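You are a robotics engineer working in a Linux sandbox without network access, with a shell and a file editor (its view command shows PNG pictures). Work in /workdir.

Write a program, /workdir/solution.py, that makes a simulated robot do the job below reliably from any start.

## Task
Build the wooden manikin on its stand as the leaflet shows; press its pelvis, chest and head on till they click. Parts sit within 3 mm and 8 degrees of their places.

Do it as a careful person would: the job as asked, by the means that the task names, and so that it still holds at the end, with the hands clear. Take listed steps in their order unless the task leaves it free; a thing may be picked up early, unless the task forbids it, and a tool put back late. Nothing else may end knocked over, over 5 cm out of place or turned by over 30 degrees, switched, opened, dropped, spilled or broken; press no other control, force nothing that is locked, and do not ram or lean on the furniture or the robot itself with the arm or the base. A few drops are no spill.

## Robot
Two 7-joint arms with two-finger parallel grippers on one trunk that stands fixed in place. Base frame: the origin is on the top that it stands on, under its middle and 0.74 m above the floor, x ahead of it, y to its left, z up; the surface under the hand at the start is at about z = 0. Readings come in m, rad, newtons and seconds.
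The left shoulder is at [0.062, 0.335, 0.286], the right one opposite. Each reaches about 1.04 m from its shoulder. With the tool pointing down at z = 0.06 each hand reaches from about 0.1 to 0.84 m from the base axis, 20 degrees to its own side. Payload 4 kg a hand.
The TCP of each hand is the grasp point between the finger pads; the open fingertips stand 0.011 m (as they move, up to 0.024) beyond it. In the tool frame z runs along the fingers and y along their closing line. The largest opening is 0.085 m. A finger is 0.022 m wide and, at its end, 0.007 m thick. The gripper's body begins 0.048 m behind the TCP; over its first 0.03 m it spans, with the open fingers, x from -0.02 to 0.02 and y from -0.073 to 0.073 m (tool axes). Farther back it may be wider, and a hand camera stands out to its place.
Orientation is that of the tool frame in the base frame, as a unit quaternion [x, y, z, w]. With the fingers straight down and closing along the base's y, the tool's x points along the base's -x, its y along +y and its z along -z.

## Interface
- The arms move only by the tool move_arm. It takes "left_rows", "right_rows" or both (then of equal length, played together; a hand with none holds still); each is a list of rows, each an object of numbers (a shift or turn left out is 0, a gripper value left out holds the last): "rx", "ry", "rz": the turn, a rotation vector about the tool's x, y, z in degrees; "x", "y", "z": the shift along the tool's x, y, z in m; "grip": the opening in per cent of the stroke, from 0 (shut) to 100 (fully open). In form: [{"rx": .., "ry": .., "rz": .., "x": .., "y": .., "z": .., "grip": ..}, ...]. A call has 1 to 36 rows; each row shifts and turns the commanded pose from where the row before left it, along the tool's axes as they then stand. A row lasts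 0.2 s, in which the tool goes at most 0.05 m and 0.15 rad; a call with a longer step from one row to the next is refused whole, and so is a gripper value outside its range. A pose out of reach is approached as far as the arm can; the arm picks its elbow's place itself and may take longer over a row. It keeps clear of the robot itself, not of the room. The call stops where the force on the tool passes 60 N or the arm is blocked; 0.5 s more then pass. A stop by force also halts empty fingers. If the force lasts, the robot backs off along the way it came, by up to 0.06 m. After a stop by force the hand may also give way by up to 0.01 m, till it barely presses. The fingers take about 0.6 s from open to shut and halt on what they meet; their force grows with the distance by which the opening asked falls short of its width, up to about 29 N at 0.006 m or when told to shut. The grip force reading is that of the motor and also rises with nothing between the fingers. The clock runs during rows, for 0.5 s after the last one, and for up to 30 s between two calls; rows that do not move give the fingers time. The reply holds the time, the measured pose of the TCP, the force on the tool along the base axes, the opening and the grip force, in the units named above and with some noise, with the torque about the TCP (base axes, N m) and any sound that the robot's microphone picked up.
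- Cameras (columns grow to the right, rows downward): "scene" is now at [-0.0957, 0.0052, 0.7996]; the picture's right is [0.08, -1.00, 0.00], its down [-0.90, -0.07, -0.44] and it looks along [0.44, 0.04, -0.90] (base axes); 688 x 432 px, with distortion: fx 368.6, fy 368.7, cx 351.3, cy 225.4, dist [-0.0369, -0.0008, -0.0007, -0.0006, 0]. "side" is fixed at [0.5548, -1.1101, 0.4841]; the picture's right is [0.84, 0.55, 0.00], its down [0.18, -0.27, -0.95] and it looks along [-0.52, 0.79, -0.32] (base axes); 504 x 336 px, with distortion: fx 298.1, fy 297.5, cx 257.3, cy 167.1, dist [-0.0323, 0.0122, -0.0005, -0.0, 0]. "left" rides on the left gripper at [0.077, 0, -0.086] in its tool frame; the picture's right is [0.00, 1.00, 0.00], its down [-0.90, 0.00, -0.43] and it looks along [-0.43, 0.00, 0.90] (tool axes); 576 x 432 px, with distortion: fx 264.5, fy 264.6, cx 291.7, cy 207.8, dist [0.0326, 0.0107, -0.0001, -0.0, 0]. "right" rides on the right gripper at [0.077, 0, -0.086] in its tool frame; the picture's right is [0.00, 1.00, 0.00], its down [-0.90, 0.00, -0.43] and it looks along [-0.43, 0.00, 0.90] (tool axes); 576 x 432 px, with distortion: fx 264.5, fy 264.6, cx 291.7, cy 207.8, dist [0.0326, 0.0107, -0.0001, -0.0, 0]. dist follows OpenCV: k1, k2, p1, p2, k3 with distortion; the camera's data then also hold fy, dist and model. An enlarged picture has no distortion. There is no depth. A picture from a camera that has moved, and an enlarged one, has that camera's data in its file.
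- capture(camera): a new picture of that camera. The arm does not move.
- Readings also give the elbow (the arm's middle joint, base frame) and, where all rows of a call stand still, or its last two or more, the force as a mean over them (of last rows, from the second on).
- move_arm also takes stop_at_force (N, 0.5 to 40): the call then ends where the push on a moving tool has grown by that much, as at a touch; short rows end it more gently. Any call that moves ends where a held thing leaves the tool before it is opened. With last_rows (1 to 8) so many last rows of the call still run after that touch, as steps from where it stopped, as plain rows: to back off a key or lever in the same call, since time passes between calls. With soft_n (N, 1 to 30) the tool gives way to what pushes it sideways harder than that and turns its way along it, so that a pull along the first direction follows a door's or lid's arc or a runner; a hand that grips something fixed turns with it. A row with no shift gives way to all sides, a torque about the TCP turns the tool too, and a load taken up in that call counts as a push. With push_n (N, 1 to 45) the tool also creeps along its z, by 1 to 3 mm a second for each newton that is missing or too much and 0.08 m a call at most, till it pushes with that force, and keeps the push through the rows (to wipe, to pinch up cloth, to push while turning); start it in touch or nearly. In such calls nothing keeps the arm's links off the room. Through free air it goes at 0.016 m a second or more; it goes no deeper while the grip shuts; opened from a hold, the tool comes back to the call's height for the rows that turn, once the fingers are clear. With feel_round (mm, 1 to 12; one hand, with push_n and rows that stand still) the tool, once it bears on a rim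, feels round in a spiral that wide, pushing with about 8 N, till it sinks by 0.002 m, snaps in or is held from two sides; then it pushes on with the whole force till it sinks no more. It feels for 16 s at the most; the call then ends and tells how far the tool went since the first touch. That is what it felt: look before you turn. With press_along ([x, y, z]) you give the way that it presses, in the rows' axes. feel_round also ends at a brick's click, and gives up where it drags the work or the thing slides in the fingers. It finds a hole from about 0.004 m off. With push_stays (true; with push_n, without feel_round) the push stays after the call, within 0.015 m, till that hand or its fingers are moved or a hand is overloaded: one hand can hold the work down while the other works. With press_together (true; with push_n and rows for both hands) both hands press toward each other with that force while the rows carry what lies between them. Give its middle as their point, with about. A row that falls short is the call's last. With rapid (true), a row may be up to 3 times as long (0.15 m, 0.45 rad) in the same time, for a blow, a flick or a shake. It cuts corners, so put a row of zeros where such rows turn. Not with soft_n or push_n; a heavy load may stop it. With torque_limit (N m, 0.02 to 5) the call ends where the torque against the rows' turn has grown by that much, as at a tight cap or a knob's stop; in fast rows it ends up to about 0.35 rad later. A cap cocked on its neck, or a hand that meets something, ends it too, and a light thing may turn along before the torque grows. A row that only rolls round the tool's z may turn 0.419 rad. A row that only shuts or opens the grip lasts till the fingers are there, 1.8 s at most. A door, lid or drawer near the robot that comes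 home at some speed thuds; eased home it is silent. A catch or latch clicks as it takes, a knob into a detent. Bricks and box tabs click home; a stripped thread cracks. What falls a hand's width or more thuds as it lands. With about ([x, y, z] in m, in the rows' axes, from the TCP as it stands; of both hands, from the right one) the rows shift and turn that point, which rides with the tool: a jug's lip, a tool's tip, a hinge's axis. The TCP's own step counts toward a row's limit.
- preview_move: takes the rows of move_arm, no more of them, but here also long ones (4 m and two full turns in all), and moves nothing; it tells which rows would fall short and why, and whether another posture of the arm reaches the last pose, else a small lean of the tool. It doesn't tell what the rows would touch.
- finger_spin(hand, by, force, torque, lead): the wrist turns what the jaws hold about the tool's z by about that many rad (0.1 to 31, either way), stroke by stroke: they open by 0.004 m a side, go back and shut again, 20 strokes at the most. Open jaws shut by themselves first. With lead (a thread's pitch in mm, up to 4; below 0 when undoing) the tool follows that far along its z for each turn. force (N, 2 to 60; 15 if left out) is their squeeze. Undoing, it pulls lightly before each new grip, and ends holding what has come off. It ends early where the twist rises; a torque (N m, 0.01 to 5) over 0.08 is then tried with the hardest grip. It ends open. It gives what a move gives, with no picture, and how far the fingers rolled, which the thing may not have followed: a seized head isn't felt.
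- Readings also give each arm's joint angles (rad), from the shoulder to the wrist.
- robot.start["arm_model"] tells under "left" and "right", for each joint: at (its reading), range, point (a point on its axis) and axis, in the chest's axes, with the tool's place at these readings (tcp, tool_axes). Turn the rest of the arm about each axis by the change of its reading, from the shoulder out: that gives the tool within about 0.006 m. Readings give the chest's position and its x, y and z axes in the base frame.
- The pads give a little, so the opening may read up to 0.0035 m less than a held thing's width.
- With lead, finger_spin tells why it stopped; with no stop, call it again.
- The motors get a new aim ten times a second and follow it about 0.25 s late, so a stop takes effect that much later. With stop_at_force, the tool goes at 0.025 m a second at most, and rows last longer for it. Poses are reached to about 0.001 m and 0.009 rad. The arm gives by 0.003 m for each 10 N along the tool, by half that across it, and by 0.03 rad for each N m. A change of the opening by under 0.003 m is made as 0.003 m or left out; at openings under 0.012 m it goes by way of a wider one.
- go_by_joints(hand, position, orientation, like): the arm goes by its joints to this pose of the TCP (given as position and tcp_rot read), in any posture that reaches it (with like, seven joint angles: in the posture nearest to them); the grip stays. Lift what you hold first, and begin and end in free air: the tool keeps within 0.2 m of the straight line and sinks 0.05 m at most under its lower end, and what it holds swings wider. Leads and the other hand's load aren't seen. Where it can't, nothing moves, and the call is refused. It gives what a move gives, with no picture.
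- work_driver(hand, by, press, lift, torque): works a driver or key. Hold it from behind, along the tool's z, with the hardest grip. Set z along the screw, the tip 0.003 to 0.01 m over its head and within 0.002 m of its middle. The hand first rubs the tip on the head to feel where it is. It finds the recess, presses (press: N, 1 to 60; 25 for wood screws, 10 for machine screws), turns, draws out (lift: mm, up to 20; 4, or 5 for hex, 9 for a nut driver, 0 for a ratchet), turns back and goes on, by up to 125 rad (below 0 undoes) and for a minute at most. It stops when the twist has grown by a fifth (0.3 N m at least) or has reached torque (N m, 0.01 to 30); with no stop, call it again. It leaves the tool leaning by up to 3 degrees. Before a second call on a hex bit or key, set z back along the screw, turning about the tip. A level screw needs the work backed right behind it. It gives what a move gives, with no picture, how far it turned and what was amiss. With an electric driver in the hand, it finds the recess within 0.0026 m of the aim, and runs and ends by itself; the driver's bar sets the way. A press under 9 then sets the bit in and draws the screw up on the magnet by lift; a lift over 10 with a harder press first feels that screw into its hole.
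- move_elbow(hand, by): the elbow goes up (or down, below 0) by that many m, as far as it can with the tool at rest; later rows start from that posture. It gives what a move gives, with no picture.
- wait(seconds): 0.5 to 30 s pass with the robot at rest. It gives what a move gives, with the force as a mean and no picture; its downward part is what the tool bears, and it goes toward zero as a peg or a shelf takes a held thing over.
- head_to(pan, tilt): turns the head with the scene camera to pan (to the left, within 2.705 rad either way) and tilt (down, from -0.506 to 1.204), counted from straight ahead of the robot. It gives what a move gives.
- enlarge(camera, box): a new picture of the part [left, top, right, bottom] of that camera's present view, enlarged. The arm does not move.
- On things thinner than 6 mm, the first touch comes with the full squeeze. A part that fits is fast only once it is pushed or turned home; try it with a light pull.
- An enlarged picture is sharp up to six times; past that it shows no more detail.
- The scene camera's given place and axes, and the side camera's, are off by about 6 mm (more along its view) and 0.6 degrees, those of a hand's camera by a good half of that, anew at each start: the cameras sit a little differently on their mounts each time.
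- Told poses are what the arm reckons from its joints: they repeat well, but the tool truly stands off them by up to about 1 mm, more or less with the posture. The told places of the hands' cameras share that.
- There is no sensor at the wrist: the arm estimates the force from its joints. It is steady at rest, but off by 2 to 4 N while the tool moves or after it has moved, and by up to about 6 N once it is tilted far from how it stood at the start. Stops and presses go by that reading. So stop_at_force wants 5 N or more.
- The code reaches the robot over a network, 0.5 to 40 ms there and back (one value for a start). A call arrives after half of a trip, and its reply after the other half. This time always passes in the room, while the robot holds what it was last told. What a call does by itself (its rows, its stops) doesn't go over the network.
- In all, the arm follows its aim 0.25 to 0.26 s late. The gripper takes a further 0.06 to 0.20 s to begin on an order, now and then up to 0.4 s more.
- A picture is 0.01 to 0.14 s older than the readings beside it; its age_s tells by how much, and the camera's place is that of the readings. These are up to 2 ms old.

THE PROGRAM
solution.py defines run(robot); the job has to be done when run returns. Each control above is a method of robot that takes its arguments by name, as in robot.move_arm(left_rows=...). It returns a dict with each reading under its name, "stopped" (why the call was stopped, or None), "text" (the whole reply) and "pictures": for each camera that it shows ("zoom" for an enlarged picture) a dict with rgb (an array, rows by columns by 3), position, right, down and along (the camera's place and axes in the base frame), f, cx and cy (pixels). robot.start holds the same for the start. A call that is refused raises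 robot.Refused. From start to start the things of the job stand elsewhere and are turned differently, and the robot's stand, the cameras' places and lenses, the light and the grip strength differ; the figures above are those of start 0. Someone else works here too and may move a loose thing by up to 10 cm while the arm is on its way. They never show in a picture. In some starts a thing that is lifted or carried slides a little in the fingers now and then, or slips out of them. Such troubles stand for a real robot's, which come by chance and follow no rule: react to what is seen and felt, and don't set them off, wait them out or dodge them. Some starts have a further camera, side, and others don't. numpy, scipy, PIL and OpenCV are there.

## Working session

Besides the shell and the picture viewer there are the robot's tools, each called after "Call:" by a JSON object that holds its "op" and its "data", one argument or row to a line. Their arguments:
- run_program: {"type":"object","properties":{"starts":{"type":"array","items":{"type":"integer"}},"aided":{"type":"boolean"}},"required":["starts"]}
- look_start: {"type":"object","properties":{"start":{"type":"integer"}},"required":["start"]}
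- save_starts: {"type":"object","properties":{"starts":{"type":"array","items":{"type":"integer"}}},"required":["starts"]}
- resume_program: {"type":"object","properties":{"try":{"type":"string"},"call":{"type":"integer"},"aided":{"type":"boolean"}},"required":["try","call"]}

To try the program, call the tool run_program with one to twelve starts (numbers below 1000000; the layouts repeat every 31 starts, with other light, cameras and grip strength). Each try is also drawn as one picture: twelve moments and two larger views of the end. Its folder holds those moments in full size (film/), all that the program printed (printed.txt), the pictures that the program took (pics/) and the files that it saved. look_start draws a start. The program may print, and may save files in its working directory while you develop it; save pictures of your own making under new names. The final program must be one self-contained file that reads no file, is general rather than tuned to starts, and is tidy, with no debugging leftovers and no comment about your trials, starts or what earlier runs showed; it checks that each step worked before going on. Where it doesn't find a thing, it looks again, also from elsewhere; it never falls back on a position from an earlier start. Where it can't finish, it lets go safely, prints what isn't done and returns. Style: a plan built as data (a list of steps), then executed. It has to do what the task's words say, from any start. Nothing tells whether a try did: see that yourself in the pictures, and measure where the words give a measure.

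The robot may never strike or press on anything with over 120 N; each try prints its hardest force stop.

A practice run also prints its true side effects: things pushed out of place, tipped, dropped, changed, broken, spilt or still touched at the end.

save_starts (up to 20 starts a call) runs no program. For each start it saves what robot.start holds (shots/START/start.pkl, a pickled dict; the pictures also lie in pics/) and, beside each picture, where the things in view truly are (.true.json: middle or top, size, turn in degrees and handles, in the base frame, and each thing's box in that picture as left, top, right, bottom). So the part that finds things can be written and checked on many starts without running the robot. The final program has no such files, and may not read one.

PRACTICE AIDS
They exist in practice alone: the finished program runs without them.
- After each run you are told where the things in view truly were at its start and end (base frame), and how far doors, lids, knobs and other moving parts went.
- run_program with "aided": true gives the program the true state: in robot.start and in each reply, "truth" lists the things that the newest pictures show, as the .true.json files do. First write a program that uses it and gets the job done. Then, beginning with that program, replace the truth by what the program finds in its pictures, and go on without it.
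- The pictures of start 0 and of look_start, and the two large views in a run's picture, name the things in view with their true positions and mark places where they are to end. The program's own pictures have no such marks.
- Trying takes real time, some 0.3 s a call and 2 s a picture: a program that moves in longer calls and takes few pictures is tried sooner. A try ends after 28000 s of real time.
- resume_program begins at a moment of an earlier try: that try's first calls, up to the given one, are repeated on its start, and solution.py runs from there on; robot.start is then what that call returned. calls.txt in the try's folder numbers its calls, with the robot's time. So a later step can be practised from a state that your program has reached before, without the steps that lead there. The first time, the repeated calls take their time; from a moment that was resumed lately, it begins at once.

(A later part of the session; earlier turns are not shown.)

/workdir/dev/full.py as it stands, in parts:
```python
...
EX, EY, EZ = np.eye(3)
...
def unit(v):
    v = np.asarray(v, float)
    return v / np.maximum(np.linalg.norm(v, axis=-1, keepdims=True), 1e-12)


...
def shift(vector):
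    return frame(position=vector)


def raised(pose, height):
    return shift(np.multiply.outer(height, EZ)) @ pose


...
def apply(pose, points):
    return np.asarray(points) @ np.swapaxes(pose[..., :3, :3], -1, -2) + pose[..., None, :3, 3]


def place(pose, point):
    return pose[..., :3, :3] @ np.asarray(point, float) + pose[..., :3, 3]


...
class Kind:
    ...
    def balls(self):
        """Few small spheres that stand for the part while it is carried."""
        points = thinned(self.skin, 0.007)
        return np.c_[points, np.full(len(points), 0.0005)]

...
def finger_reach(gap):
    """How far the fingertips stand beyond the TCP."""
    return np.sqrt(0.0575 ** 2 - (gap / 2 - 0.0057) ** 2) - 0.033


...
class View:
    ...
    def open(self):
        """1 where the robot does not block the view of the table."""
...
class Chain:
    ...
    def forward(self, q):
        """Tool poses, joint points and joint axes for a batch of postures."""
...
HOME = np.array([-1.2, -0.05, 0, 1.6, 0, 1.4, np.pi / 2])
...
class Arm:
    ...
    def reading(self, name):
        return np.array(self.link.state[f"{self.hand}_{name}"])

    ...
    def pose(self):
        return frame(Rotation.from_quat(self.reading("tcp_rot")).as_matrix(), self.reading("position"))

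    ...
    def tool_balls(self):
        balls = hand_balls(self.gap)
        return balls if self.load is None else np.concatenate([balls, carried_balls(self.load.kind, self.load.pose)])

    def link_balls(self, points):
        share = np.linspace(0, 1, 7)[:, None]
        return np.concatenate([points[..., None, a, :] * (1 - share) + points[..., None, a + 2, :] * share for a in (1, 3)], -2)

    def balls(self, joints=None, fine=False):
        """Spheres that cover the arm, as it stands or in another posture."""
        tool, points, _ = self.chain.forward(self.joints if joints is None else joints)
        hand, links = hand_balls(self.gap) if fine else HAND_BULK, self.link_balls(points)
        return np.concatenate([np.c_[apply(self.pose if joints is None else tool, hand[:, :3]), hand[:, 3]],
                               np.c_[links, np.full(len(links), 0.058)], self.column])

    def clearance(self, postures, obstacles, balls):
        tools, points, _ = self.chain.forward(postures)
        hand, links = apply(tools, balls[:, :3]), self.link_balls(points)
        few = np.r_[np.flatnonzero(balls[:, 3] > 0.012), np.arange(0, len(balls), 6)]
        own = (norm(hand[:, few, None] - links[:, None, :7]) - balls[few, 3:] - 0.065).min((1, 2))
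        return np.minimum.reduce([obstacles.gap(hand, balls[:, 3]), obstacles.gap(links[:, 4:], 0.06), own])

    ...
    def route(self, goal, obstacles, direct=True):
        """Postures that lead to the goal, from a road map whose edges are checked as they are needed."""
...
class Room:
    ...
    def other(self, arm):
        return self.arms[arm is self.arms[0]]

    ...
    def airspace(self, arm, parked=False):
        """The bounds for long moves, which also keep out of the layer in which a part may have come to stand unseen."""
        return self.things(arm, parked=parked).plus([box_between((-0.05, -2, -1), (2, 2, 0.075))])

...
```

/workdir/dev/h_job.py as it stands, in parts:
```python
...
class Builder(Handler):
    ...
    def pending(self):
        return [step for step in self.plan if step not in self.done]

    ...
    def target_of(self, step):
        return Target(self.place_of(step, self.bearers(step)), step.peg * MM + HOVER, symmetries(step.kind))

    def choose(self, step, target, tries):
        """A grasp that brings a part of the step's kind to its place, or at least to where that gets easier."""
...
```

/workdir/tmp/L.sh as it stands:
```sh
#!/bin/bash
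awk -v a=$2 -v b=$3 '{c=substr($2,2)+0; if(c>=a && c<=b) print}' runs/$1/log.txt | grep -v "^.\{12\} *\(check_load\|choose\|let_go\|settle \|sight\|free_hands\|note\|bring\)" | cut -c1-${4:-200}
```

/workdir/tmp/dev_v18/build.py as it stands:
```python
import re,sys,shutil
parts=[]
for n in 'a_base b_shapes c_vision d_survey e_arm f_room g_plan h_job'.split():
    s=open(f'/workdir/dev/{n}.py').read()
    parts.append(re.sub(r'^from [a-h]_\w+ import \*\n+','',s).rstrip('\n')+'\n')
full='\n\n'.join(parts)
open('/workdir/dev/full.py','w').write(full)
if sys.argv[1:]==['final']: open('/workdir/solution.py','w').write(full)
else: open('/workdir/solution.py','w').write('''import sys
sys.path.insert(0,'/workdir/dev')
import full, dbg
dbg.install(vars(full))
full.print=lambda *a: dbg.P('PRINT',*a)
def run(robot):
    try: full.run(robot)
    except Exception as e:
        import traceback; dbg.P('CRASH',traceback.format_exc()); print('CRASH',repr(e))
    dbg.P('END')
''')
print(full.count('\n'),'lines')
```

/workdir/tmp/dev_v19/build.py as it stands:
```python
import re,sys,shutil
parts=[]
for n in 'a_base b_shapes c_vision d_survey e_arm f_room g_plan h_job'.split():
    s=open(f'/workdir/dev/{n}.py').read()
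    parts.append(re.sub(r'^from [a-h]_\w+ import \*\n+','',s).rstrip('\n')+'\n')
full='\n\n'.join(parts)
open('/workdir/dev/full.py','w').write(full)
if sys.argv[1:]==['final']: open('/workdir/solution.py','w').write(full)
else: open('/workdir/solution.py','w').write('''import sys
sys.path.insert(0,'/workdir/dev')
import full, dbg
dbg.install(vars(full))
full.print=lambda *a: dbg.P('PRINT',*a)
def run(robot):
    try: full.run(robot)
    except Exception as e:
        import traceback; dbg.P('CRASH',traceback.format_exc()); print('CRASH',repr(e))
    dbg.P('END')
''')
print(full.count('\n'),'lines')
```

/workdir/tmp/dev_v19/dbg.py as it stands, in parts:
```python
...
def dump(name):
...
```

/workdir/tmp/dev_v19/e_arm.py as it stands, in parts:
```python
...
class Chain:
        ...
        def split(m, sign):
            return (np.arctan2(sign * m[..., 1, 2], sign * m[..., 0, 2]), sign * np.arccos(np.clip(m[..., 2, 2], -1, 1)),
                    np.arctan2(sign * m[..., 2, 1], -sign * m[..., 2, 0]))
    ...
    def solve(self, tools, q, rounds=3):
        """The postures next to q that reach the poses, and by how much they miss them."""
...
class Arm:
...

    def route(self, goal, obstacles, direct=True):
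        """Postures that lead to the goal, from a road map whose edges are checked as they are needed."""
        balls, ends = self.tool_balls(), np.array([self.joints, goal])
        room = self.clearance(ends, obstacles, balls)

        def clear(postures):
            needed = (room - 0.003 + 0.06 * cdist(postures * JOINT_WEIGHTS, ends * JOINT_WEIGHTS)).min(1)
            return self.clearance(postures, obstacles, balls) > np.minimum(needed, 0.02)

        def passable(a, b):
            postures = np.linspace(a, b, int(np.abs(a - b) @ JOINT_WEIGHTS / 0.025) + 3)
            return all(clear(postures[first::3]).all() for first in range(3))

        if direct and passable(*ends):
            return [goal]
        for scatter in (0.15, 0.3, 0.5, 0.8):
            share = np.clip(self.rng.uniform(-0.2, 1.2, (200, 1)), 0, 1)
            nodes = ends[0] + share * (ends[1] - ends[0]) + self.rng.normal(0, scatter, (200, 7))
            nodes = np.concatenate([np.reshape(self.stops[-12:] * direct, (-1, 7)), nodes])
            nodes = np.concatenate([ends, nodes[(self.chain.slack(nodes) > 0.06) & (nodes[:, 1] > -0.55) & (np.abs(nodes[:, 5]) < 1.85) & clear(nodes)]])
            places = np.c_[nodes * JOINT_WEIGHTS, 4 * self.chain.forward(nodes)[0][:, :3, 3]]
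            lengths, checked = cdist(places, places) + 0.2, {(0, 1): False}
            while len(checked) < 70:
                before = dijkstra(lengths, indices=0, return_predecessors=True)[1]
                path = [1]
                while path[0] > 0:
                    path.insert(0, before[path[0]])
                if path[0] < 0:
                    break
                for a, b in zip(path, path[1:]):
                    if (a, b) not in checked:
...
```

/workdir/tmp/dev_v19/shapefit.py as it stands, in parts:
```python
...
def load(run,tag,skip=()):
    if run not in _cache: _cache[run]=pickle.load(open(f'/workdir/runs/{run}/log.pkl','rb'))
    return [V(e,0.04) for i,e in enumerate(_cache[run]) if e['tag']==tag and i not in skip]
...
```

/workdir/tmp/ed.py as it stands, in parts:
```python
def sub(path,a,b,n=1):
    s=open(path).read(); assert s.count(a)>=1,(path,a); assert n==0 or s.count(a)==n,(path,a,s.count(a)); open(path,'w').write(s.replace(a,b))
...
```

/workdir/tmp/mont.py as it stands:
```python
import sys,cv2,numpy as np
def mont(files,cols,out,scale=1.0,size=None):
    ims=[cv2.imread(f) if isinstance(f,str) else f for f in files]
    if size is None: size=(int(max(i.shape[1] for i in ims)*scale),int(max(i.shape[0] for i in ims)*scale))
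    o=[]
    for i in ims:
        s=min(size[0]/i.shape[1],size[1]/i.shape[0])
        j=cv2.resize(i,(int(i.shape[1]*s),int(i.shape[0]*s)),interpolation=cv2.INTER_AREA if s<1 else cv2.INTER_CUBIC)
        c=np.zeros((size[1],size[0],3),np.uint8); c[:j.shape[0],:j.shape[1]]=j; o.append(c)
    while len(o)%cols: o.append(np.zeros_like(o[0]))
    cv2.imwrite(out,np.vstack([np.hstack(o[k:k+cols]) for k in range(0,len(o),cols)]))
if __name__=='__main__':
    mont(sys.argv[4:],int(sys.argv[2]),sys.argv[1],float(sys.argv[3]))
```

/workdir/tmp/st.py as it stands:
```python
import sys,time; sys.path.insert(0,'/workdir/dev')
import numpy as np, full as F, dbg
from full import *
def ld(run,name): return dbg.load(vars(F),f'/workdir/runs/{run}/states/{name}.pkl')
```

View /workdir/runs/030_start50/film.png

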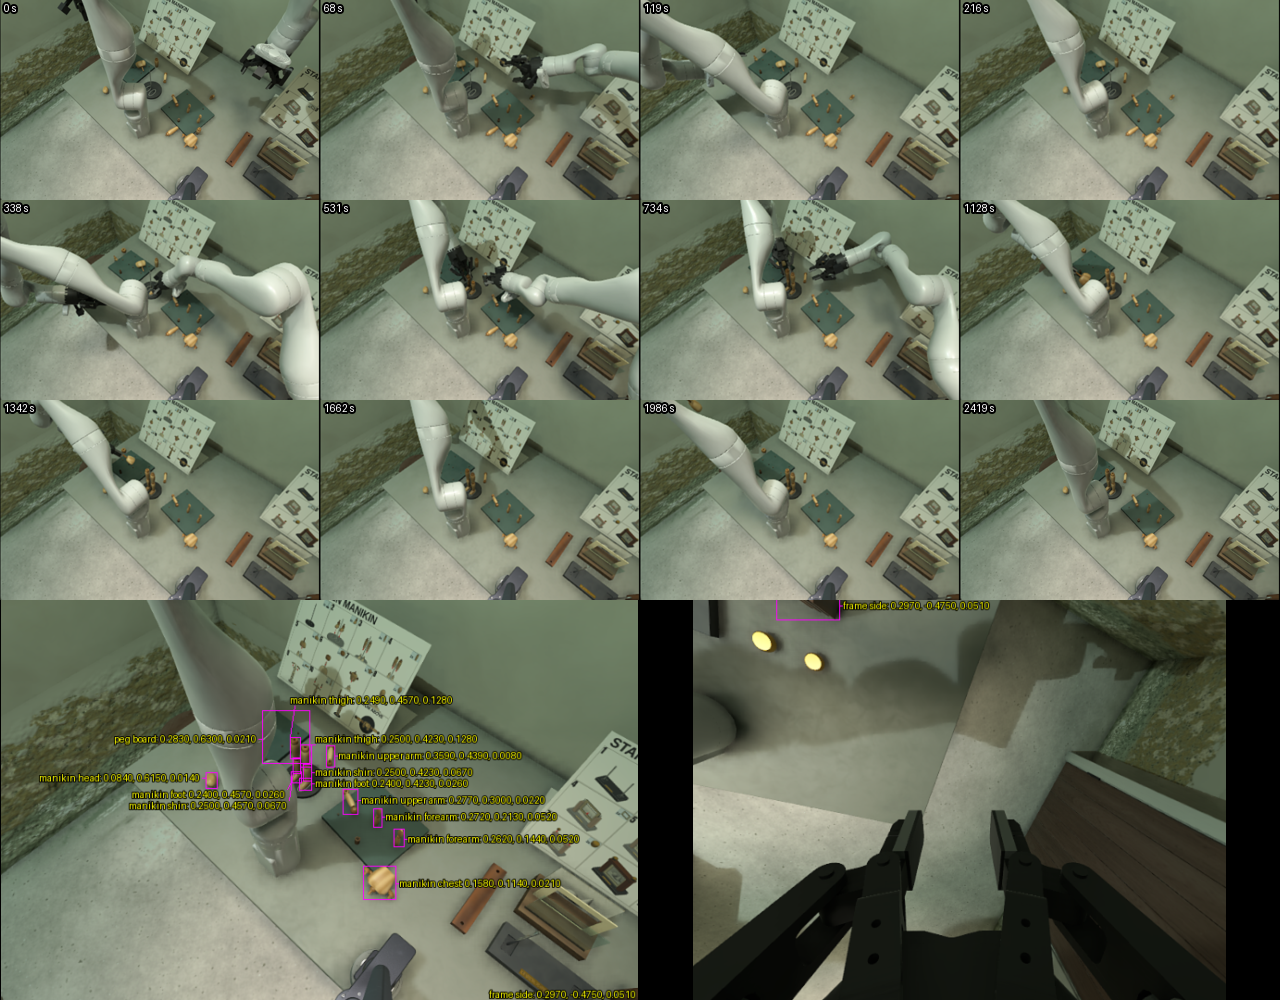

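```bash
cd /workdir && sed -n 553,561p runs/030_start50/calls.txt; cd tmp; python - <<'E'
from st import *
for n in ('s556','t559'):
    b=ld('030_start50',n); a=b.room.arms[0]; print(n,'tcp',a.pose[:3,3]*1e3,'gap',a.gap*1e3,'gripF',a.reading('grip_force'),'F',a.force, 'pelvis top',1e3*place(b.room.built[-1].pose,0.063*EZ), 'reach',finger_reach(0.006))
E
cd ..; tmp/L.sh 030_start54 440 610 200 | grep -v "fit.*\(measure\|locate\|fit_load\)"
```

```text
553 893.0 s go_by_joints
554 896.5 s go_by_joints
555 899.9 s go_by_joints
556 900.6 s move_arm
557 902.3 s move_arm
558 903.4 s go_by_joints
559 904.5 s move_arm
560 905.5 s move_arm
561 906.2 s move_arm
s556 tcp [257.4 440.4 239.3] gap 73.5 gripF 0.2 F [ 0.8  0.9 -1. ] pelvis top [249.61 440.68 220.51] reach 0.024436573713967305
t559 tcp [251.2 442.  254.3] gap 6.1000000000000005 gripF 33.6 F [-0.7  1.2 16.4] pelvis top [249.61 440.68 220.51] reach 0.024436573713967305
  521 c440     height_left 0.6 exact [250.57 561.7  150.77]
  527 c448   check_seat put on the right thigh 
  527 c448  put put on the pelvis
  527 c448   pick G(left pelvis@[245.53 676.12  26.43] w57.8 gap62.8 cost2.5 z[ 0.66 -0.48 -0.58] rise23)
  529 c452    !! Trouble the pelvis is no longer where it was
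  529 c452  PRINT Trouble at 'put on the pelvis': the pelvis is no longer where it was.
  529 c452  recover
  529 c452   review
  534 c455   survey 
  743 c521   found 7 of 8 views 32 ['waist']
  743 c521  put put on the pelvis
  743 c521   pick G(left pelvis@[222.81 696.    29.06] w57.8 gap62.8 cost2.4 z[ 0.91 -0.19 -0.38] rise23)
  755 c528    fit65 pick pelvis d[0.5 0.2 0.6] r[-0.1 -0.   0. ] 246-26/277,231-1/263 a0.94 
  756 c530      > move_arm left {'stop_at_force': 8} None [] pos [233.8 691.6  38.9] F [-0.2  1.7  1.9]
  760 c537   seat left put on the pelvis 
  785 c551    thread left put on the pelvis 
  810 c577     settled in 4 miss [0.11 0.14 0.  ] rot [-0.   -0.05  0.24] exact [257.23 539.27 193.72]
  810 c578       > move_arm left {'stop_at_force': 6} None [] pos [257.3 540.3 188.3] F [ 0.6  1.6 -1.3]
  812 c581     height_left 12.6 exact [257.22 539.18 188.36]
  813 c582       > move_arm left {'stop_at_force': 6} None [] pos [257.4 540.5 177.7] F [0.1 1.  2.8]
  815 c585     height_left 1.8 exact [257.24 539.33 177.48]
  822 c594   check_seat put on the pelvis 
  823 c594  press put on the pelvis
  827 c599     > move_arm left {'push_n': 12} None [] pos [250.1 541.3 243.6] F [-0.7 -0.6 11.8]
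  830 c600     > move_arm left {'push_n': 20} None ['heard: snap'] pos [250.6 541.9 242.7] F [-1.6 -1.1 20.1]
  831 c602  put put on the waist
  831 c602    !! Trouble no waist is to be seen
  831 c602  PRINT Trouble at 'put on the waist': no waist is to be seen.
  831 c602  recover
  831 c602   review
  834 c605   survey 
```

View /workdir/runs/030_start54/film.png

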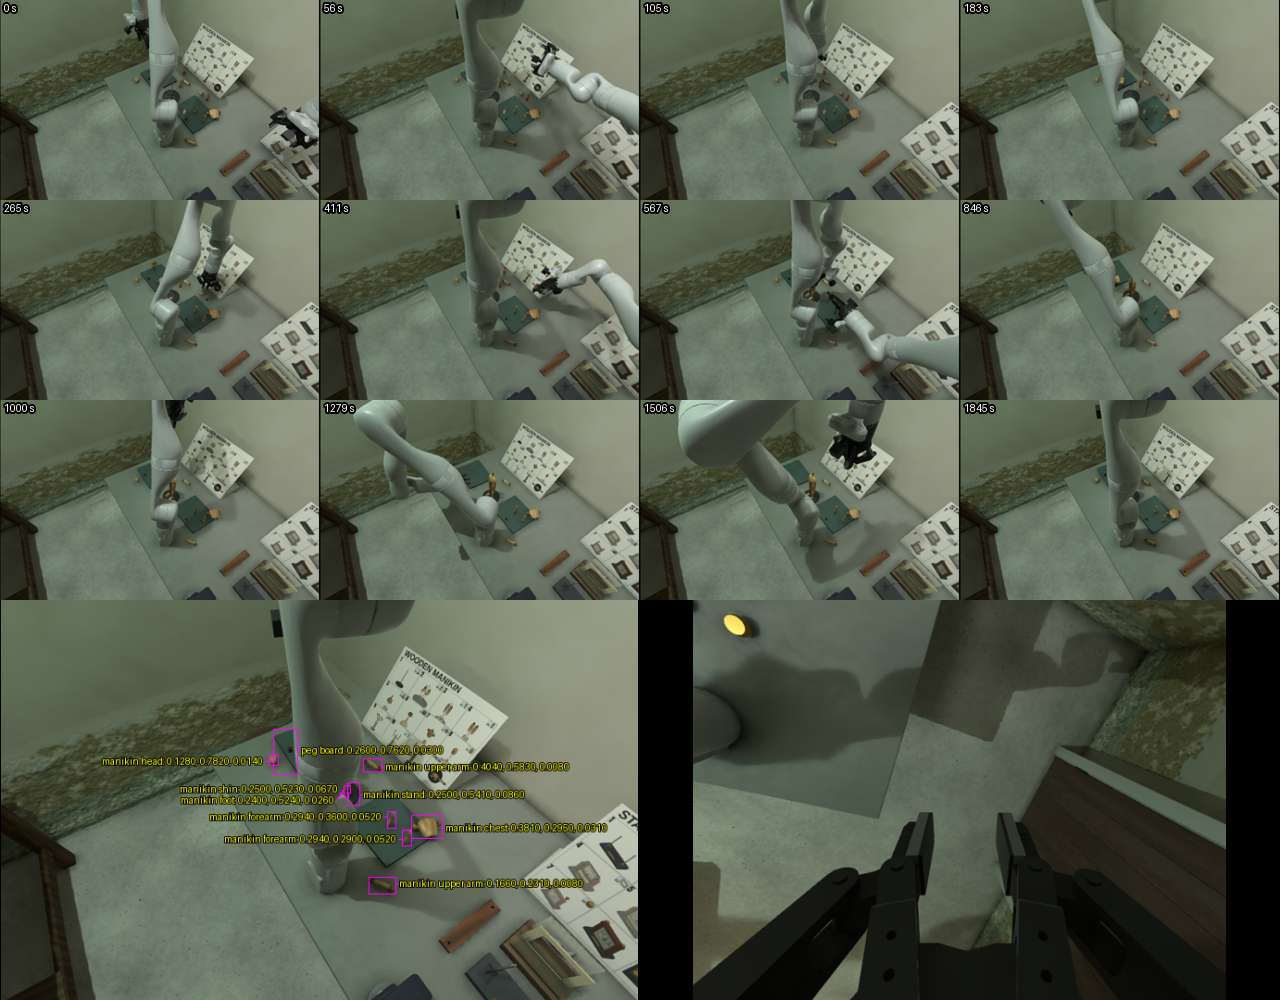

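```bash
cd /workdir/tmp && cat v1.py; python v1.py 030_start54 2 0.325,0.871,0.009
```

```text
from st import *
import pickle
from mont import mont
def views_of(run,n):
    d=pickle.load(open(f'/workdir/runs/{run}/sv{n}.pkl','rb'))
    V=[View(dict(rgb=v['rgb'],f=v['f'],cx=v['cx'],cy=v['cy']),v['pose'],v['tint'],v['screens']) for v in d['views']]
    return d,V
def crops(V,p,r=0.05,bodies=(),out='/tmp/m.jpg',n=8):
    ims=[]
    for v in V:
        if v.shows(np.array([p]))[0]:
            c=v.project(np.array([p]))[0]; h=r/v.pixel_size(np.array(p)); im=v.rgb[...,::-1].copy(); im=(255*(im/255.)**0.7).astype(np.uint8)
            M=np.array([[150/h,0,150-c[0]*150/h],[0,150/h,150-c[1]*150/h]]); im=cv2.warpAffine(im,M,(300,300),flags=cv2.INTER_CUBIC)
            for b in bodies:
                q,_=outline(v,b,np.zeros(v.rgb.shape[:2],np.uint8))
                for u in v.project(q) if len(q) else []: cv2.circle(im,tuple((M@np.r_[u,1]).astype(int).tolist()),1,(0,255,0),-1)
            ims.append(im)
    mont(ims[:n],4,out,size=(300,300))
if __name__=='__main__':
    d,V=views_of(sys.argv[1],sys.argv[2]); crops(V,np.array([float(x) for x in sys.argv[3].split(',')]))
```

View /tmp/m.jpg

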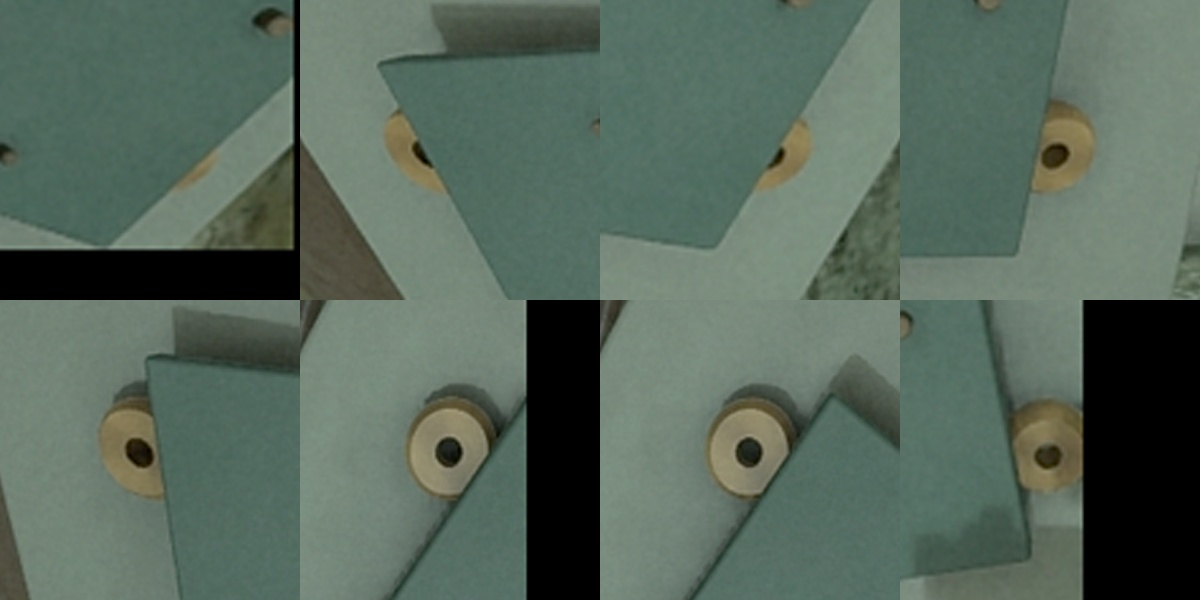

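```bash
cd /workdir && tmp/L.sh 030_start51 925 1150 190 | grep -v "fit.*\(locate\)" | head -90
```

```text
 1087 c925     fit118 measure upper arm d[-0.  -0.   0.3] r[-0.   0.  -0.2] 39-1/42,94-2/108 a0.94 | chest d[-0.3  0.   0.3] r[-0.  -0.1 -0.1] 61-0/61,150-0/152 a0.97 doubt 0.471
 1088 c926     height_left 0.6 exact [247.46  76.16 268.67]
 1093 c933   check_seat put on the left upper arm 
 1093 c933  put put on the right upper arm
 1097 c933   pick G(right upper arm@[130.69 244.67   6.86] w15.8 gap20.8 cost5.1 z[ 0.08  0.2  -0.98] rise8)
 1107 c937    !! NoWay the right arm has no free way
 1107 c937  PRINT Trouble at 'put on the right upper arm': the right arm has no free way.
 1107 c937  recover
 1107 c937   review
 1114 c943   survey 
 1154 c974   found 3 of 3 views 16 []
 1154 c974  put put on the right upper arm
 1158 c974   pick G(right upper arm@[130.73 244.67   6.84] w18.0 gap32.0 cost6.0 z[ 0.03 -0.02 -1.  ] rise8)
 1168 c976    !! NoWay the right arm has no free way
 1168 c976  PRINT Trouble at 'put on the right upper arm': the right arm has no free way.
 1168 c976  recover
 1168 c976   review
 1176 c983   survey 
 1218 c1014  found 3 of 3 views 16 []
 1218 c1014 put put on the right upper arm
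 1222 c1014  pick G(right upper arm@[130.59 244.49   7.1 ] w15.8 gap20.8 cost4.5 z[-0.    0.25 -0.97] rise8)
 1230 c1016   !! NoWay the right arm has no free way
 1230 c1016 PRINT Trouble at 'put on the right upper arm': the right arm has no free way.
 1230 c1016 recover
 1230 c1016  review
 1238 c1023  survey 
 1275 c1054  found 3 of 3 views 16 []
 1275 c1054 put put on the right upper arm
 1279 c1054  pick G(right upper arm@[130.46 244.35   6.76] w15.8 gap20.8 cost4.7 z[ 0.01  0.25 -0.97] rise8)
 1289 c1056   !! NoWay the right arm has no free way
 1289 c1056 PRINT Trouble at 'put on the right upper arm': the right arm has no free way.
 1289 c1056 recover
 1289 c1056  review
 1292 c1059  survey 
 1330 c1093  found 3 of 3 views 16 []
 1330 c1093 put put on the right upper arm
 1335 c1093  pick G(right upper arm@[130.39 245.09   6.44] w16.1 gap30.1 cost4.4 z[-0.13  0.03 -0.99] rise8)
 1343 c1095   !! NoWay the right arm has no free way
 1343 c1095 PRINT Trouble at 'put on the right upper arm': the right arm has no free way.
 1343 c1095 recover
 1343 c1095  review
 1351 c1102  survey 
 1385 c1128  found 3 of 3 views 16 []
 1385 c1128 put put on the right upper arm
 1388 c1128  pick G(right upper arm@[130.54 244.85   6.78] w15.8 gap20.8 cost4.3 z[ 0.03  0.24 -0.97] rise8)
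 1405 c1137   fit181 pick upper arm d[-0.  -0.1  0.6] r[-0.4  1.1  0.1] 198-1/199,179-0/184 a0.98 
 1406 c1139     > move_arm right {'stop_at_force': 8} None [] pos [125.2 242.5  30.3] F [ 0.8 -2.2 -0.2]
 1409 c1145    fit182 fit_load upper arm d[ 0.2 -0.  -0.7] r[0.9 0.2 0.1] 112-3/115 a0.93 
 1409 c1145  set_down right 
 1417 c1147      > go_by_joints right {'hand': 'right'} stopped (right hand): the held thing left the tool; the commanded pose is now the measured one ['heard: thud'] pos [304.5 274.3 202.4]
 1417 c1147    !! Trouble the right arm was stopped on its way: stopped (right hand): the held thing left the tool; the commanded pose is now the measured one
 1417 c1147 PRINT Trouble at 'put on the right upper arm': the right arm was stopped on its way: stopped (right hand): the held thing left the tool; the commanded pose is now the measured on
 1417 c1147 recover
 1418 c1148  review
```

```bash
cd /workdir && tmp/L.sh 030_start50 225 250 210; echo; tmp/L.sh 030_start50 330 348 210; echo; tmp/L.sh 030_start47 335 366 330 | grep -v "fit.*\(locate\)"
```

```text
  376 c229     fit23 fit_load shin d[0.  0.2 1. ] r[-0.   0.2  0. ] 47-3/51 a0.85 
  376 c229   seat right put on the left shin 
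  380 c232      fit24 fit_load shin d[-0.2  0.3  0.3] r[0.4 0.2 0.2] 45-4/56 a0.84 
  381 c233    thread right put on the left shin 
  386 c236      fit25 measure shin d[-0.2 -0.  -0.2] r[-0.3 -0.4  0.1] 55-34/91,9-19/31 a0.54 | foot d[ 0.2 -0.  -0.2] r[-0.1  0.4 -0.4] 126-20/155,58-5/65 a0.86 doubt 0.550
  389 c236      fit26 fit_load shin d[-0.2 -0.3  0.5] r[-0.4 -0.3 -0.3] 54-34/91,10-18/31 a0.55 
  389 c236      fit27 fit_load ALT15/43 shin d[ -3.1  -0.5 -13.4] r[-1.2  5.9 -0.3] 24-0/29,0-3/23 a0.77 
  389 c236      fit28 measure shin d[-0.  -0.1  0.7] r[ 0.4 -0.2 -0. ] 23-2/29,0-3/21 a0.72 | foot d[ 0.2 -0.1 -0.2] r[-0.1  0.4 -0.3] 125-21/155,58-6/78 a0.85 doubt 1.595
  394 c240      fit29 measure shin d[-0.1  0.1 -0.2] r[-0.3 -0.5 -0.8] 53-35/91,80-3/99,9-17/31 a0.71 | foot d[ 0.2  0.2 -0.1] r[-0.3  0.2 -0.2] 126-20/154,99-6/126,59-6/66 a0.88 doubt 0.117
  396 c244     settled in 0 miss [ 0.24 -0.23 -0.14] rot [0.06 0.05 0.01] exact [248.78 419.73  90.54]
  397 c245       > move_arm right {'stop_at_force': 6} None [] pos [250.2 419.2  84.5] F [ 0.6 -0.8  0.6]
  398 c247     fit30 measure shin d[-0.2 -0.2  0.2] r[ 0.3 -0.6 -0.2] 67-1/86,10-17/30 a0.78 | foot d[-0.2  0.  -0.1] r[-0.1 -0.2 -0.2] 71-6/99,59-5/66 a0.89 doubt 0.445
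  399 c248     height_left 6.1 exact [249.27 419.35  83.78]
  399 c249       > move_arm right {'stop_at_force': 6} None [] pos [249.6 418.6  79.6] F [ 2.  -0.1 -1.6]

  479 c330     fit42 fit_load thigh d[ 0.1  0.2 -0.2] r[0.2 0.1 0.1] 66-9/79 a0.83 
  479 c330   seat right put on the left thigh 
  484 c334      fit43 fit_load thigh d[ 0.1  0.  -0.1] r[ 0.1  0.2 -0.1] 49-14/64 a0.73 
  485 c335    thread right put on the left thigh 
  491 c338      fit44 measure thigh d[-0.3  0.2 -0.2] r[-0.2 -0.3  0.7] 57-61/119,26-1/29 a0.57 | shin d[ 0.2  0.  -0.2] r[ 0.   0.  -0.3] 97-45/142,9-4/13 a0.67 doubt 0.716
  493 c338      fit45 fit_load thigh d[-0.2 -0.3  0.3] r[-0.1 -0.2 -0.5] 58-60/118,25-1/29 a0.57 
  493 c338      fit46 fit_load ALT16/43 thigh d[-12.5  -1.3 -12.7] r[ 0.9 11.   0.9] 50-9/71,0-1/6 a0.78 
  493 c338      fit47 measure thigh d[-1.2 -0.3  1. ] r[ 1.1 -0.6 -0.6] 47-7/65,0-0/9 a0.80 | shin d[ 0.1 -0.2 -0.3] r[ 0.1 -0.  -0.3] 97-45/142,3-2/61 a0.67 doubt 1.635
  496 c341      fit48 measure thigh d[-0.5  0.  -0.2] r[-0.4 -0.3  1. ] 59-56/117,131-25/157,27-0/29 a0.72 | shin d[ 0.2  0.  -0. ] r[ 0.2 -0.  -0.4] 96-42/138,156-12/168,7-6/13 a0.80 doubt 0.138
  499 c347     settled in 1 miss [-0.3   0.07  0.55] rot [0.24 0.29 0.01] exact [246.4  412.44 153.07]
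  500 c348       > move_arm right {'stop_at_force': 6} None [] pos [247.5 411.8 148.7] F [ 1.8 -0.3 -1. ]

  416 c336      fit28 fit_load shin d[ 0.5 -0.2 -0.2] r[ 0.1 -0.1  0.2] 55-3/71,76-3/89 a0.92 
  417 c337    thread right put on the right shin 
  423 c340      fit29 measure shin d[-0.2 -0.2 -0.3] r[ 0.8 -0.5  1.1] 45-0/47,30-0/34 a0.93 | foot d[ 0.1  0.1 -0.3] r[-0.3 -0.1 -0.3] 100-3/109,113-3/117 a0.95 doubt 0.427
  430 c344      fit30 measure shin d[-0.2 -0.1 -0.4] r[-0.1 -0.2  1.6] 45-0/49,54-4/66,25-3/30 a0.91 | foot d[ 0.2  0.1 -0.1] r[ 0.1 -0.2 -0.1] 102-1/110,93-0/100,113-3/116 a0.97 doubt 0.140
  434 c352     settled in 2 miss [ 0.26  0.23 -0.39] rot [ 0.28 -0.    0.  ] exact [201.65 113.53  92.04]
  435 c353       > move_arm right {'stop_at_force': 6} None [] pos [200.9 113.   86.4] F [ 1.  -0.7  0.4]
  436 c355     fit31 measure shin d[-0.1  0.1 -0. ] r[-0.2 -0.3  0.1] 33-3/43,20-0/21 a0.87 | foot d[-0.  -0.1  0.2] r[-0.  -0.1  0.1] 81-0/89,109-2/112 a0.96 doubt 0.245
  437 c356     height_left 5.1 exact [201.85 113.8   85.29]
  437 c357       > move_arm right {'stop_at_force': 6} None [] pos [201.2 113.2  82.3] F [ 1.9 -0.9  0.4]
  438 c359     fit32 measure shin d[-0.1  0.1  0.2] r[ 0.  -0.1  0.1] 22-1/35,15-0/17 a0.86 | foot d[ 0.1 -0.2  0. ] r[-0.4 -0.3  0.2] 76-0/83,108-1/109 a0.96 doubt 0.229
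  439 c360     height_left 1.4 exact [201.66 113.91  81.07]
  440 c362       ODD ['right hand out of reach, approached as far as the arm can: row 2 (row 2: the arm would meet the other arm; short by 0.004 m and 0.0 rad)']
  440 c363       ODD ['right hand out of reach, approached as far as the arm can: row 1 (row 1: the arm would meet the other arm; short by 0.011 m and 0.0 rad)']
  440 c363    !! Trouble the right hand falls short of its goal
  440 c363  PRINT Trouble at 'put on the right shin': the right hand falls short of its goal.
  440 c363  recover
```

```bash
cd /workdir/tmp && cat c1.py; cat > r1.py <<'E'
from st import *
np.set_printoptions(precision=2,suppress=True)
for n in sys.argv[2:]:
    b=ld(sys.argv[1],n); room=b.room
    step=b.pending()[0]
    for k in range(2):
        g=b.choose(step,b.target_of(step),0); arm=g.arm
        o=room.other(arm); room.link.state[o.hand+'_joint angles']=HOME; t=o.chain.forward(HOME)[0]; room.link.state[o.hand+'_position']=t[:3,3]; room.link.state[o.hand+'_tcp_rot']=Rotation.from_matrix(t[:3,:3]).as_quat()
        room.link.state[arm.hand+'_finger_gap']=g.gap
        t0=time.time()
        try: r=len(arm.route(g.posture,room.airspace(arm)))
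        except NoWay: r=None
        print(n,arm.hand,'cost %.1f'%g.cost,'from',arm.joints,'to',g.posture,'clear',1e3*arm.clearance(np.array([arm.joints,g.posture]),room.airspace(arm),arm.tool_balls()),'route',r,'%.1fs'%(time.time()-t0),flush=True)
E
python r1.py 030_start51 t937 t976 t1016 t1056
```

```text
from st import *
np.set_printoptions(precision=2,suppress=True)
def settle(room,part,pose):
    part.pose=settled(room,part.kind,pose).pose
def sim(b,step,verbose=True):
    o=[]
    for k in range(8):
        T=b.target_of(step); t=time.time()
        try: g=b.choose(step,T,k)
        except Trouble as e: o.append('NONE %.0fs'%(time.time()-t)); return o,None
        o.append('%s%s:%s%.1f/%d w%d'%(g.part.kind.name[:5],'' if g.target is T else '*',g.arm.hand[0],g.cost,np.degrees(lean(g.part.pose@inverse(g.grip))),g.width*1e3)+(' lift%.0f down%s'%(g.target.drop*1e3,-g.target.pose[2,:3]) if g.target is not T else '')+' %.0fs'%(time.time()-t))
        if g.target is T: return o,g
        settle(b.room,g.part,g.target.pose)
    return o,None
if __name__=='__main__':
  for a in sys.argv[1:]:
    b=ld(*a.split(':')); step=b.pending()[0]
    print(a,[(dbg.short(p),-p.pose[2,:3]) for p in b.room.loose if p.kind is step.kind]); print('   ',' | '.join(sim(b,step)[0]),flush=True)
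t937 right cost 5.5 from [-1.11 -0.05  0.09  1.6   0.01  1.4   1.57] to [ 1.47  0.63 -0.    1.61  0.06  0.68 -2.07] clear [30.   18.25] route 2 1.2s
t937 right cost 4.8 from [-1.11 -0.05  0.09  1.6   0.01  1.4   1.57] to [ 1.46  0.63 -0.    1.62  0.01  0.66 -2.03] clear [30.   17.27] route None 2.2s
t976 right cost 4.7 from [-1.04 -0.05  0.15  1.6   0.01  1.4   1.57] to [ 1.37  0.61 -0.    1.69 -0.28  0.58 -1.7 ] clear [30.   13.84] route None 2.1s
t976 right cost 6.6 from [-1.04 -0.05  0.15  1.6   0.01  1.4   1.57] to [ 1.41  0.62 -0.    1.66 -0.14  0.61 -1.85] clear [30.   20.98] route None 2.1s
t1016 right cost 4.7 from [-1.03 -0.05  0.16  1.6   0.01  1.4   1.56] to [ 1.33  0.79  0.    1.29 -0.2   1.06 -1.78] clear [30.   12.39] route None 1.8s
t1016 right cost 4.4 from [-1.03 -0.05  0.16  1.6   0.01  1.4   1.56] to [ 1.45  0.63 -0.    1.62 -0.02  0.65 -1.99] clear [30.   18.05] route None 2.1s
t1056 right cost 3.6 from [-1.02 -0.05  0.17  1.6   0.01  1.4   1.56] to [ 1.31  0.78  0.    1.32 -0.27  1.04 -1.72] clear [30.    6.16] route 2 1.5s
t1056 right cost 4.5 from [-1.02 -0.05  0.17  1.6   0.01  1.4   1.56] to [ 1.48  0.64 -0.    1.6   0.08  0.69 -2.1 ] clear [30.   15.73] route None 2.3s
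```

```bash
cd /workdir/tmp && cat > r2.py <<'E'
from st import *
import pickle,os
np.set_printoptions(precision=2,suppress=True)
def prep(run,n,hand=None,gap=None):
    b=ld(run,n); room=b.room
    return b
def parked(room,arm,gap):
    o=room.other(arm); room.link.state[o.hand+'_joint angles']=HOME; t=o.chain.forward(HOME)[0]; room.link.state[o.hand+'_position']=t[:3,3]; room.link.state[o.hand+'_tcp_rot']=Rotation.from_matrix(t[:3,:3]).as_quat()
    room.link.state[arm.hand+'_finger_gap']=gap
if not os.path.exists('routes.pkl'):
    cases=[]
    for n in 't937 t976 t1016 t1056 t1095'.split():
        b=ld('030_start51',n); step=b.pending()[0]
        for k in range(2):
            g=b.choose(step,b.target_of(step),0); cases.append(('030_start51',n,g.arm.hand,g.gap,g.posture))
    pickle.dump(cases,open('routes.pkl','wb'))
tot=0
for run,n,hand,gap,goal in pickle.load(open('routes.pkl','rb')):
    b=ld(run,n); room=b.room; arm=room.arms[hand=='right']; parked(room,arm,gap); o=[]
    for k in range(3):
        t0=time.time()
        try: r=len(arm.route(goal,room.airspace(arm))); tot+=1
        except NoWay: r=None
        o.append('%s %.1fs'%(r,time.time()-t0))
    print(n,o,flush=True)
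print(tot)
E
python r2.py
python - <<'E'
from ed import *
sub('../dev/e_arm.py','''            nodes = np.concatenate([np.reshape(self.stops[-12:] * direct, (-1, 7)), nodes])
''','''            nodes = np.concatenate([np.reshape(self.stops[-12:] * direct, (-1, 7)), nodes, *map(self.exits, ends)])
''')
sub('../dev/e_arm.py','''    def route(self, goal, obstacles, direct=True):
''','''    def exits(self, posture, count=25):
        """Postures with the hand raised, straight or aslant, from where it is in this one: the ways out of a narrow spot."""
        moves = self.rng.uniform(0.03, 0.35, (count, 1)) * self.rng.normal(EZ, 0.3, (count, 3))
        return self.chain.solve(shift(moves) @ self.chain.forward(posture)[0], np.tile(posture, (count, 1)), 5)[0]

    def route(self, goal, obstacles, direct=True):
''')
E
python ../dev/build.py; python r2.py
```

```text
t937 ['2 1.2s', 'None 2.0s', '2 1.6s']
t937 ['2 1.2s', '2 1.8s', '2 1.8s']
t976 ['None 2.1s', 'None 2.0s', 'None 2.1s']
t976 ['None 2.1s', 'None 1.9s', 'None 1.7s']
t1016 ['None 1.9s', 'None 2.1s', 'None 1.9s']
t1016 ['None 2.0s', 'None 2.0s', 'None 2.0s']
t1056 ['None 2.0s', 'None 1.8s', 'None 2.0s']
t1056 ['None 1.9s', 'None 2.0s', 'None 2.0s']
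t1095 ['None 2.1s', 'None 2.1s', 'None 2.1s']
t1095 ['None 2.0s', 'None 2.1s', '2 1.9s']
6
2356 lines
t937 ['2 2.0s', '2 1.5s', '2 1.3s']
t937 ['2 1.5s', '2 1.5s', '2 1.5s']
t976 ['None 2.3s', 'None 2.1s', 'None 2.2s']
t976 ['2 1.5s', 'None 2.1s', 'None 2.0s']
t1016 ['None 1.9s', 'None 2.0s', 'None 2.1s']
t1016 ['None 2.2s', 'None 2.1s', 'None 2.3s']
t1056 ['None 3.4s', 'None 2.6s', 'None 2.1s']
t1056 ['None 2.1s', 'None 2.0s', 'None 2.1s']
t1095 ['None 2.7s', 'None 2.4s', 'None 2.3s']
t1095 ['None 2.3s', 'None 2.3s', 'None 2.5s']
7
```

```bash
cd /workdir/tmp && cat > r3.py <<'E'
exec(open('r2.py').read().split("tot=0")[0])
run,n,hand,gap,goal=pickle.load(open('routes.pkl','rb'))[4]
b=ld(run,n); room=b.room; arm=room.arms[1]; parked(room,arm,gap); ob=room.airspace(arm); balls=arm.tool_balls()
tool=arm.chain.forward(goal)[0]; print(tool)
q,miss=arm.chain.solve(raised(tool,np.arange(0,0.4,0.03)),np.tile(goal,(14,1)),8)
print(np.c_[q,miss*1e3,1e3*arm.clearance(q,ob,balls)])
tools,points,_=arm.chain.forward(q)
print('hand',1e3*ob.gap(apply(tools,balls[:,:3]),balls[:,3]),'links',1e3*ob.gap(arm.link_balls(points)[:,4:],0.06))
e=arm.exits(goal,100); print(np.sort(1e3*arm.clearance(e,ob,balls)))
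for i in (0,4,8,12):
    L=np.linspace(arm.joints,q[i],30); print(i,np.round(1e3*arm.clearance(L,ob,balls)).astype(int))
E
python r3.py
```

```text
[[ 0.84 -0.52 -0.17  0.14]
 [-0.52 -0.86  0.05  0.24]
 [-0.17  0.05 -0.98  0.13]
 [ 0.    0.    0.    1.  ]]
[[  1.33   0.79   0.     1.29  -0.2    1.06  -1.78   0.    12.39]
 [  1.33   0.75   0.     1.26  -0.2    1.14  -1.79   0.     0.94]
 [  1.34   0.72   0.01   1.21  -0.19   1.21  -1.81   0.     8.01]
 [  1.34   0.7    0.01   1.16  -0.19   1.29  -1.82   0.    17.84]
 [  1.34   0.68   0.01   1.09  -0.19   1.37  -1.84   0.    25.52]
 [  1.34   0.67   0.02   1.02  -0.19   1.45  -1.85   0.    25.5 ]
 [  1.34   0.66   0.02   0.94  -0.19   1.54  -1.87   0.    26.34]
 [  1.34   0.66   0.02   0.84  -0.19   1.64  -1.89   0.    23.42]
 [  1.34   0.67   0.02   0.72  -0.19   1.74  -1.9    0.    26.86]
 [  1.34   0.7    0.02   0.56  -0.2    1.86  -1.93   0.    22.48]
 [  1.34   0.77   0.02   0.34  -0.21   2.02  -1.96   0.    25.49]
 [  1.33   0.91   0.02  -0.08  -0.25   2.28  -2.03   8.65  27.5 ]
 [  1.22   1.19   0.09  -0.31  -0.53   2.66  -2.23 195.42  30.  ]
 [  1.1    1.28   0.1   -0.31  -0.73   2.66  -2.29 271.21  19.17]]
hand [12.39  0.94  8.01 17.84 25.52 25.5  26.34 23.42 26.86 22.48 25.49 27.5  30.   19.17] links [30. 30. 30. 30. 30. 30. 30. 30. 30. 30. 30. 30. 30. 30.]
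[-86.8  -55.91 -42.12 -41.51 -37.54 -31.5  -31.18 -28.59 -26.67 -24.91 -22.92 -20.3  -16.35 -15.99 -15.7  -13.54 -12.59 -11.83  -9.71  -9.68  -9.61  -8.96  -7.47  -7.1   -6.43  -6.07  -5.19  -4.42
  -2.61  -0.94  -0.34   1.11   1.19   1.38   1.43   2.     2.99   4.09   4.69   4.91   6.18   6.47   6.51   7.15   7.19   7.55   7.66   8.11   8.42   8.49  11.24  11.68  12.05  12.53  12.61  13.25
  14.75  15.09  15.46  15.82  16.57  18.74  19.41  23.29  23.9   24.35  26.11  27.5   29.02  29.61  29.69  30.    30.    30.    30.    30.    30.    30.    30.    30.    30.    30.    30.    30.
  30.    30.    30.    30.    30.    30.    30.    30.    30.    30.    30.    30.    30.    30.    30.    30.  ]
0 [ 30  30  30  30  30  30  30  30  30  30  30  24  15   5  23  30  30  30  30  30  30  30  30  30  30  20  -9 -19  -9  12]
4 [30 30 30 30 30 30 30 30 30 30 30 30 30 30 30 30 30 30 30 30 30 30 30 30 30 30 -9  7 25 26]
8 [30 30 30 30 30 30 30 30 30 30 30 30 30 30 30 30 30 30 30 30 30 30 30 30 30 30 30 30 30 27]
12 [30 30 30 30 30 30 30 30 30 30 30 30 30 30 30 30 30 30 30 30 30 30 30 30 30 30 30 30 30 30]
```

```bash
cd /workdir/tmp && python - <<'E'
from ed import *
sub('../dev/e_arm.py','''        """Postures with the hand raised, straight or aslant, from where it is in this one: the ways out of a narrow spot."""
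        moves = self.rng.uniform(0.03, 0.35, (count, 1)) * self.rng.normal(EZ, 0.3, (count, 3))
''','''        """Postures with the hand moved up or aside from where it is in this one: the ways out of a narrow spot."""
        moves = self.rng.uniform(0.02, 0.3, (count, 1)) * unit(self.rng.normal(EZ, 0.7, (count, 3)))
''')
sub('../dev/e_arm.py','count=25):','count=60):')
sub('../dev/e_arm.py','''            lengths, checked = cdist(places, places) + 0.2, {(0, 1): False}
''','''            lengths, checked = cdist(places, places) ** power + 0.2, {(0, 1): False}
''')
sub('../dev/e_arm.py','''        for scatter in (0.15, 0.3, 0.5, 0.8):
''','''        for scatter, power in ((0.15, 1), (0.3, 1), (0.15, 2), (0.5, 1), (0.3, 2), (0.8, 1)):
''')
E
python ../dev/build.py; python r2.py
```

```text
2356 lines
t937 ['10 1.9s', '7 2.5s', '8 1.5s']
t937 ['11 1.4s', '7 2.4s', '8 1.3s']
t976 ['8 2.3s', '9 1.3s', '9 2.2s']
t976 ['8 1.5s', '9 2.2s', '9 2.2s']
t1016 ['None 3.0s', 'None 3.0s', 'None 2.9s']
t1016 ['13 1.6s', '8 2.5s', '9 2.5s']
t1056 ['8 2.2s', '10 1.5s', '12 1.6s']
t1056 ['9 2.2s', 'None 3.1s', 'None 3.3s']
t1095 ['11 2.0s', '8 3.8s', '9 2.4s']
t1095 ['10 2.4s', '10 1.4s', '9 2.3s']
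25
```

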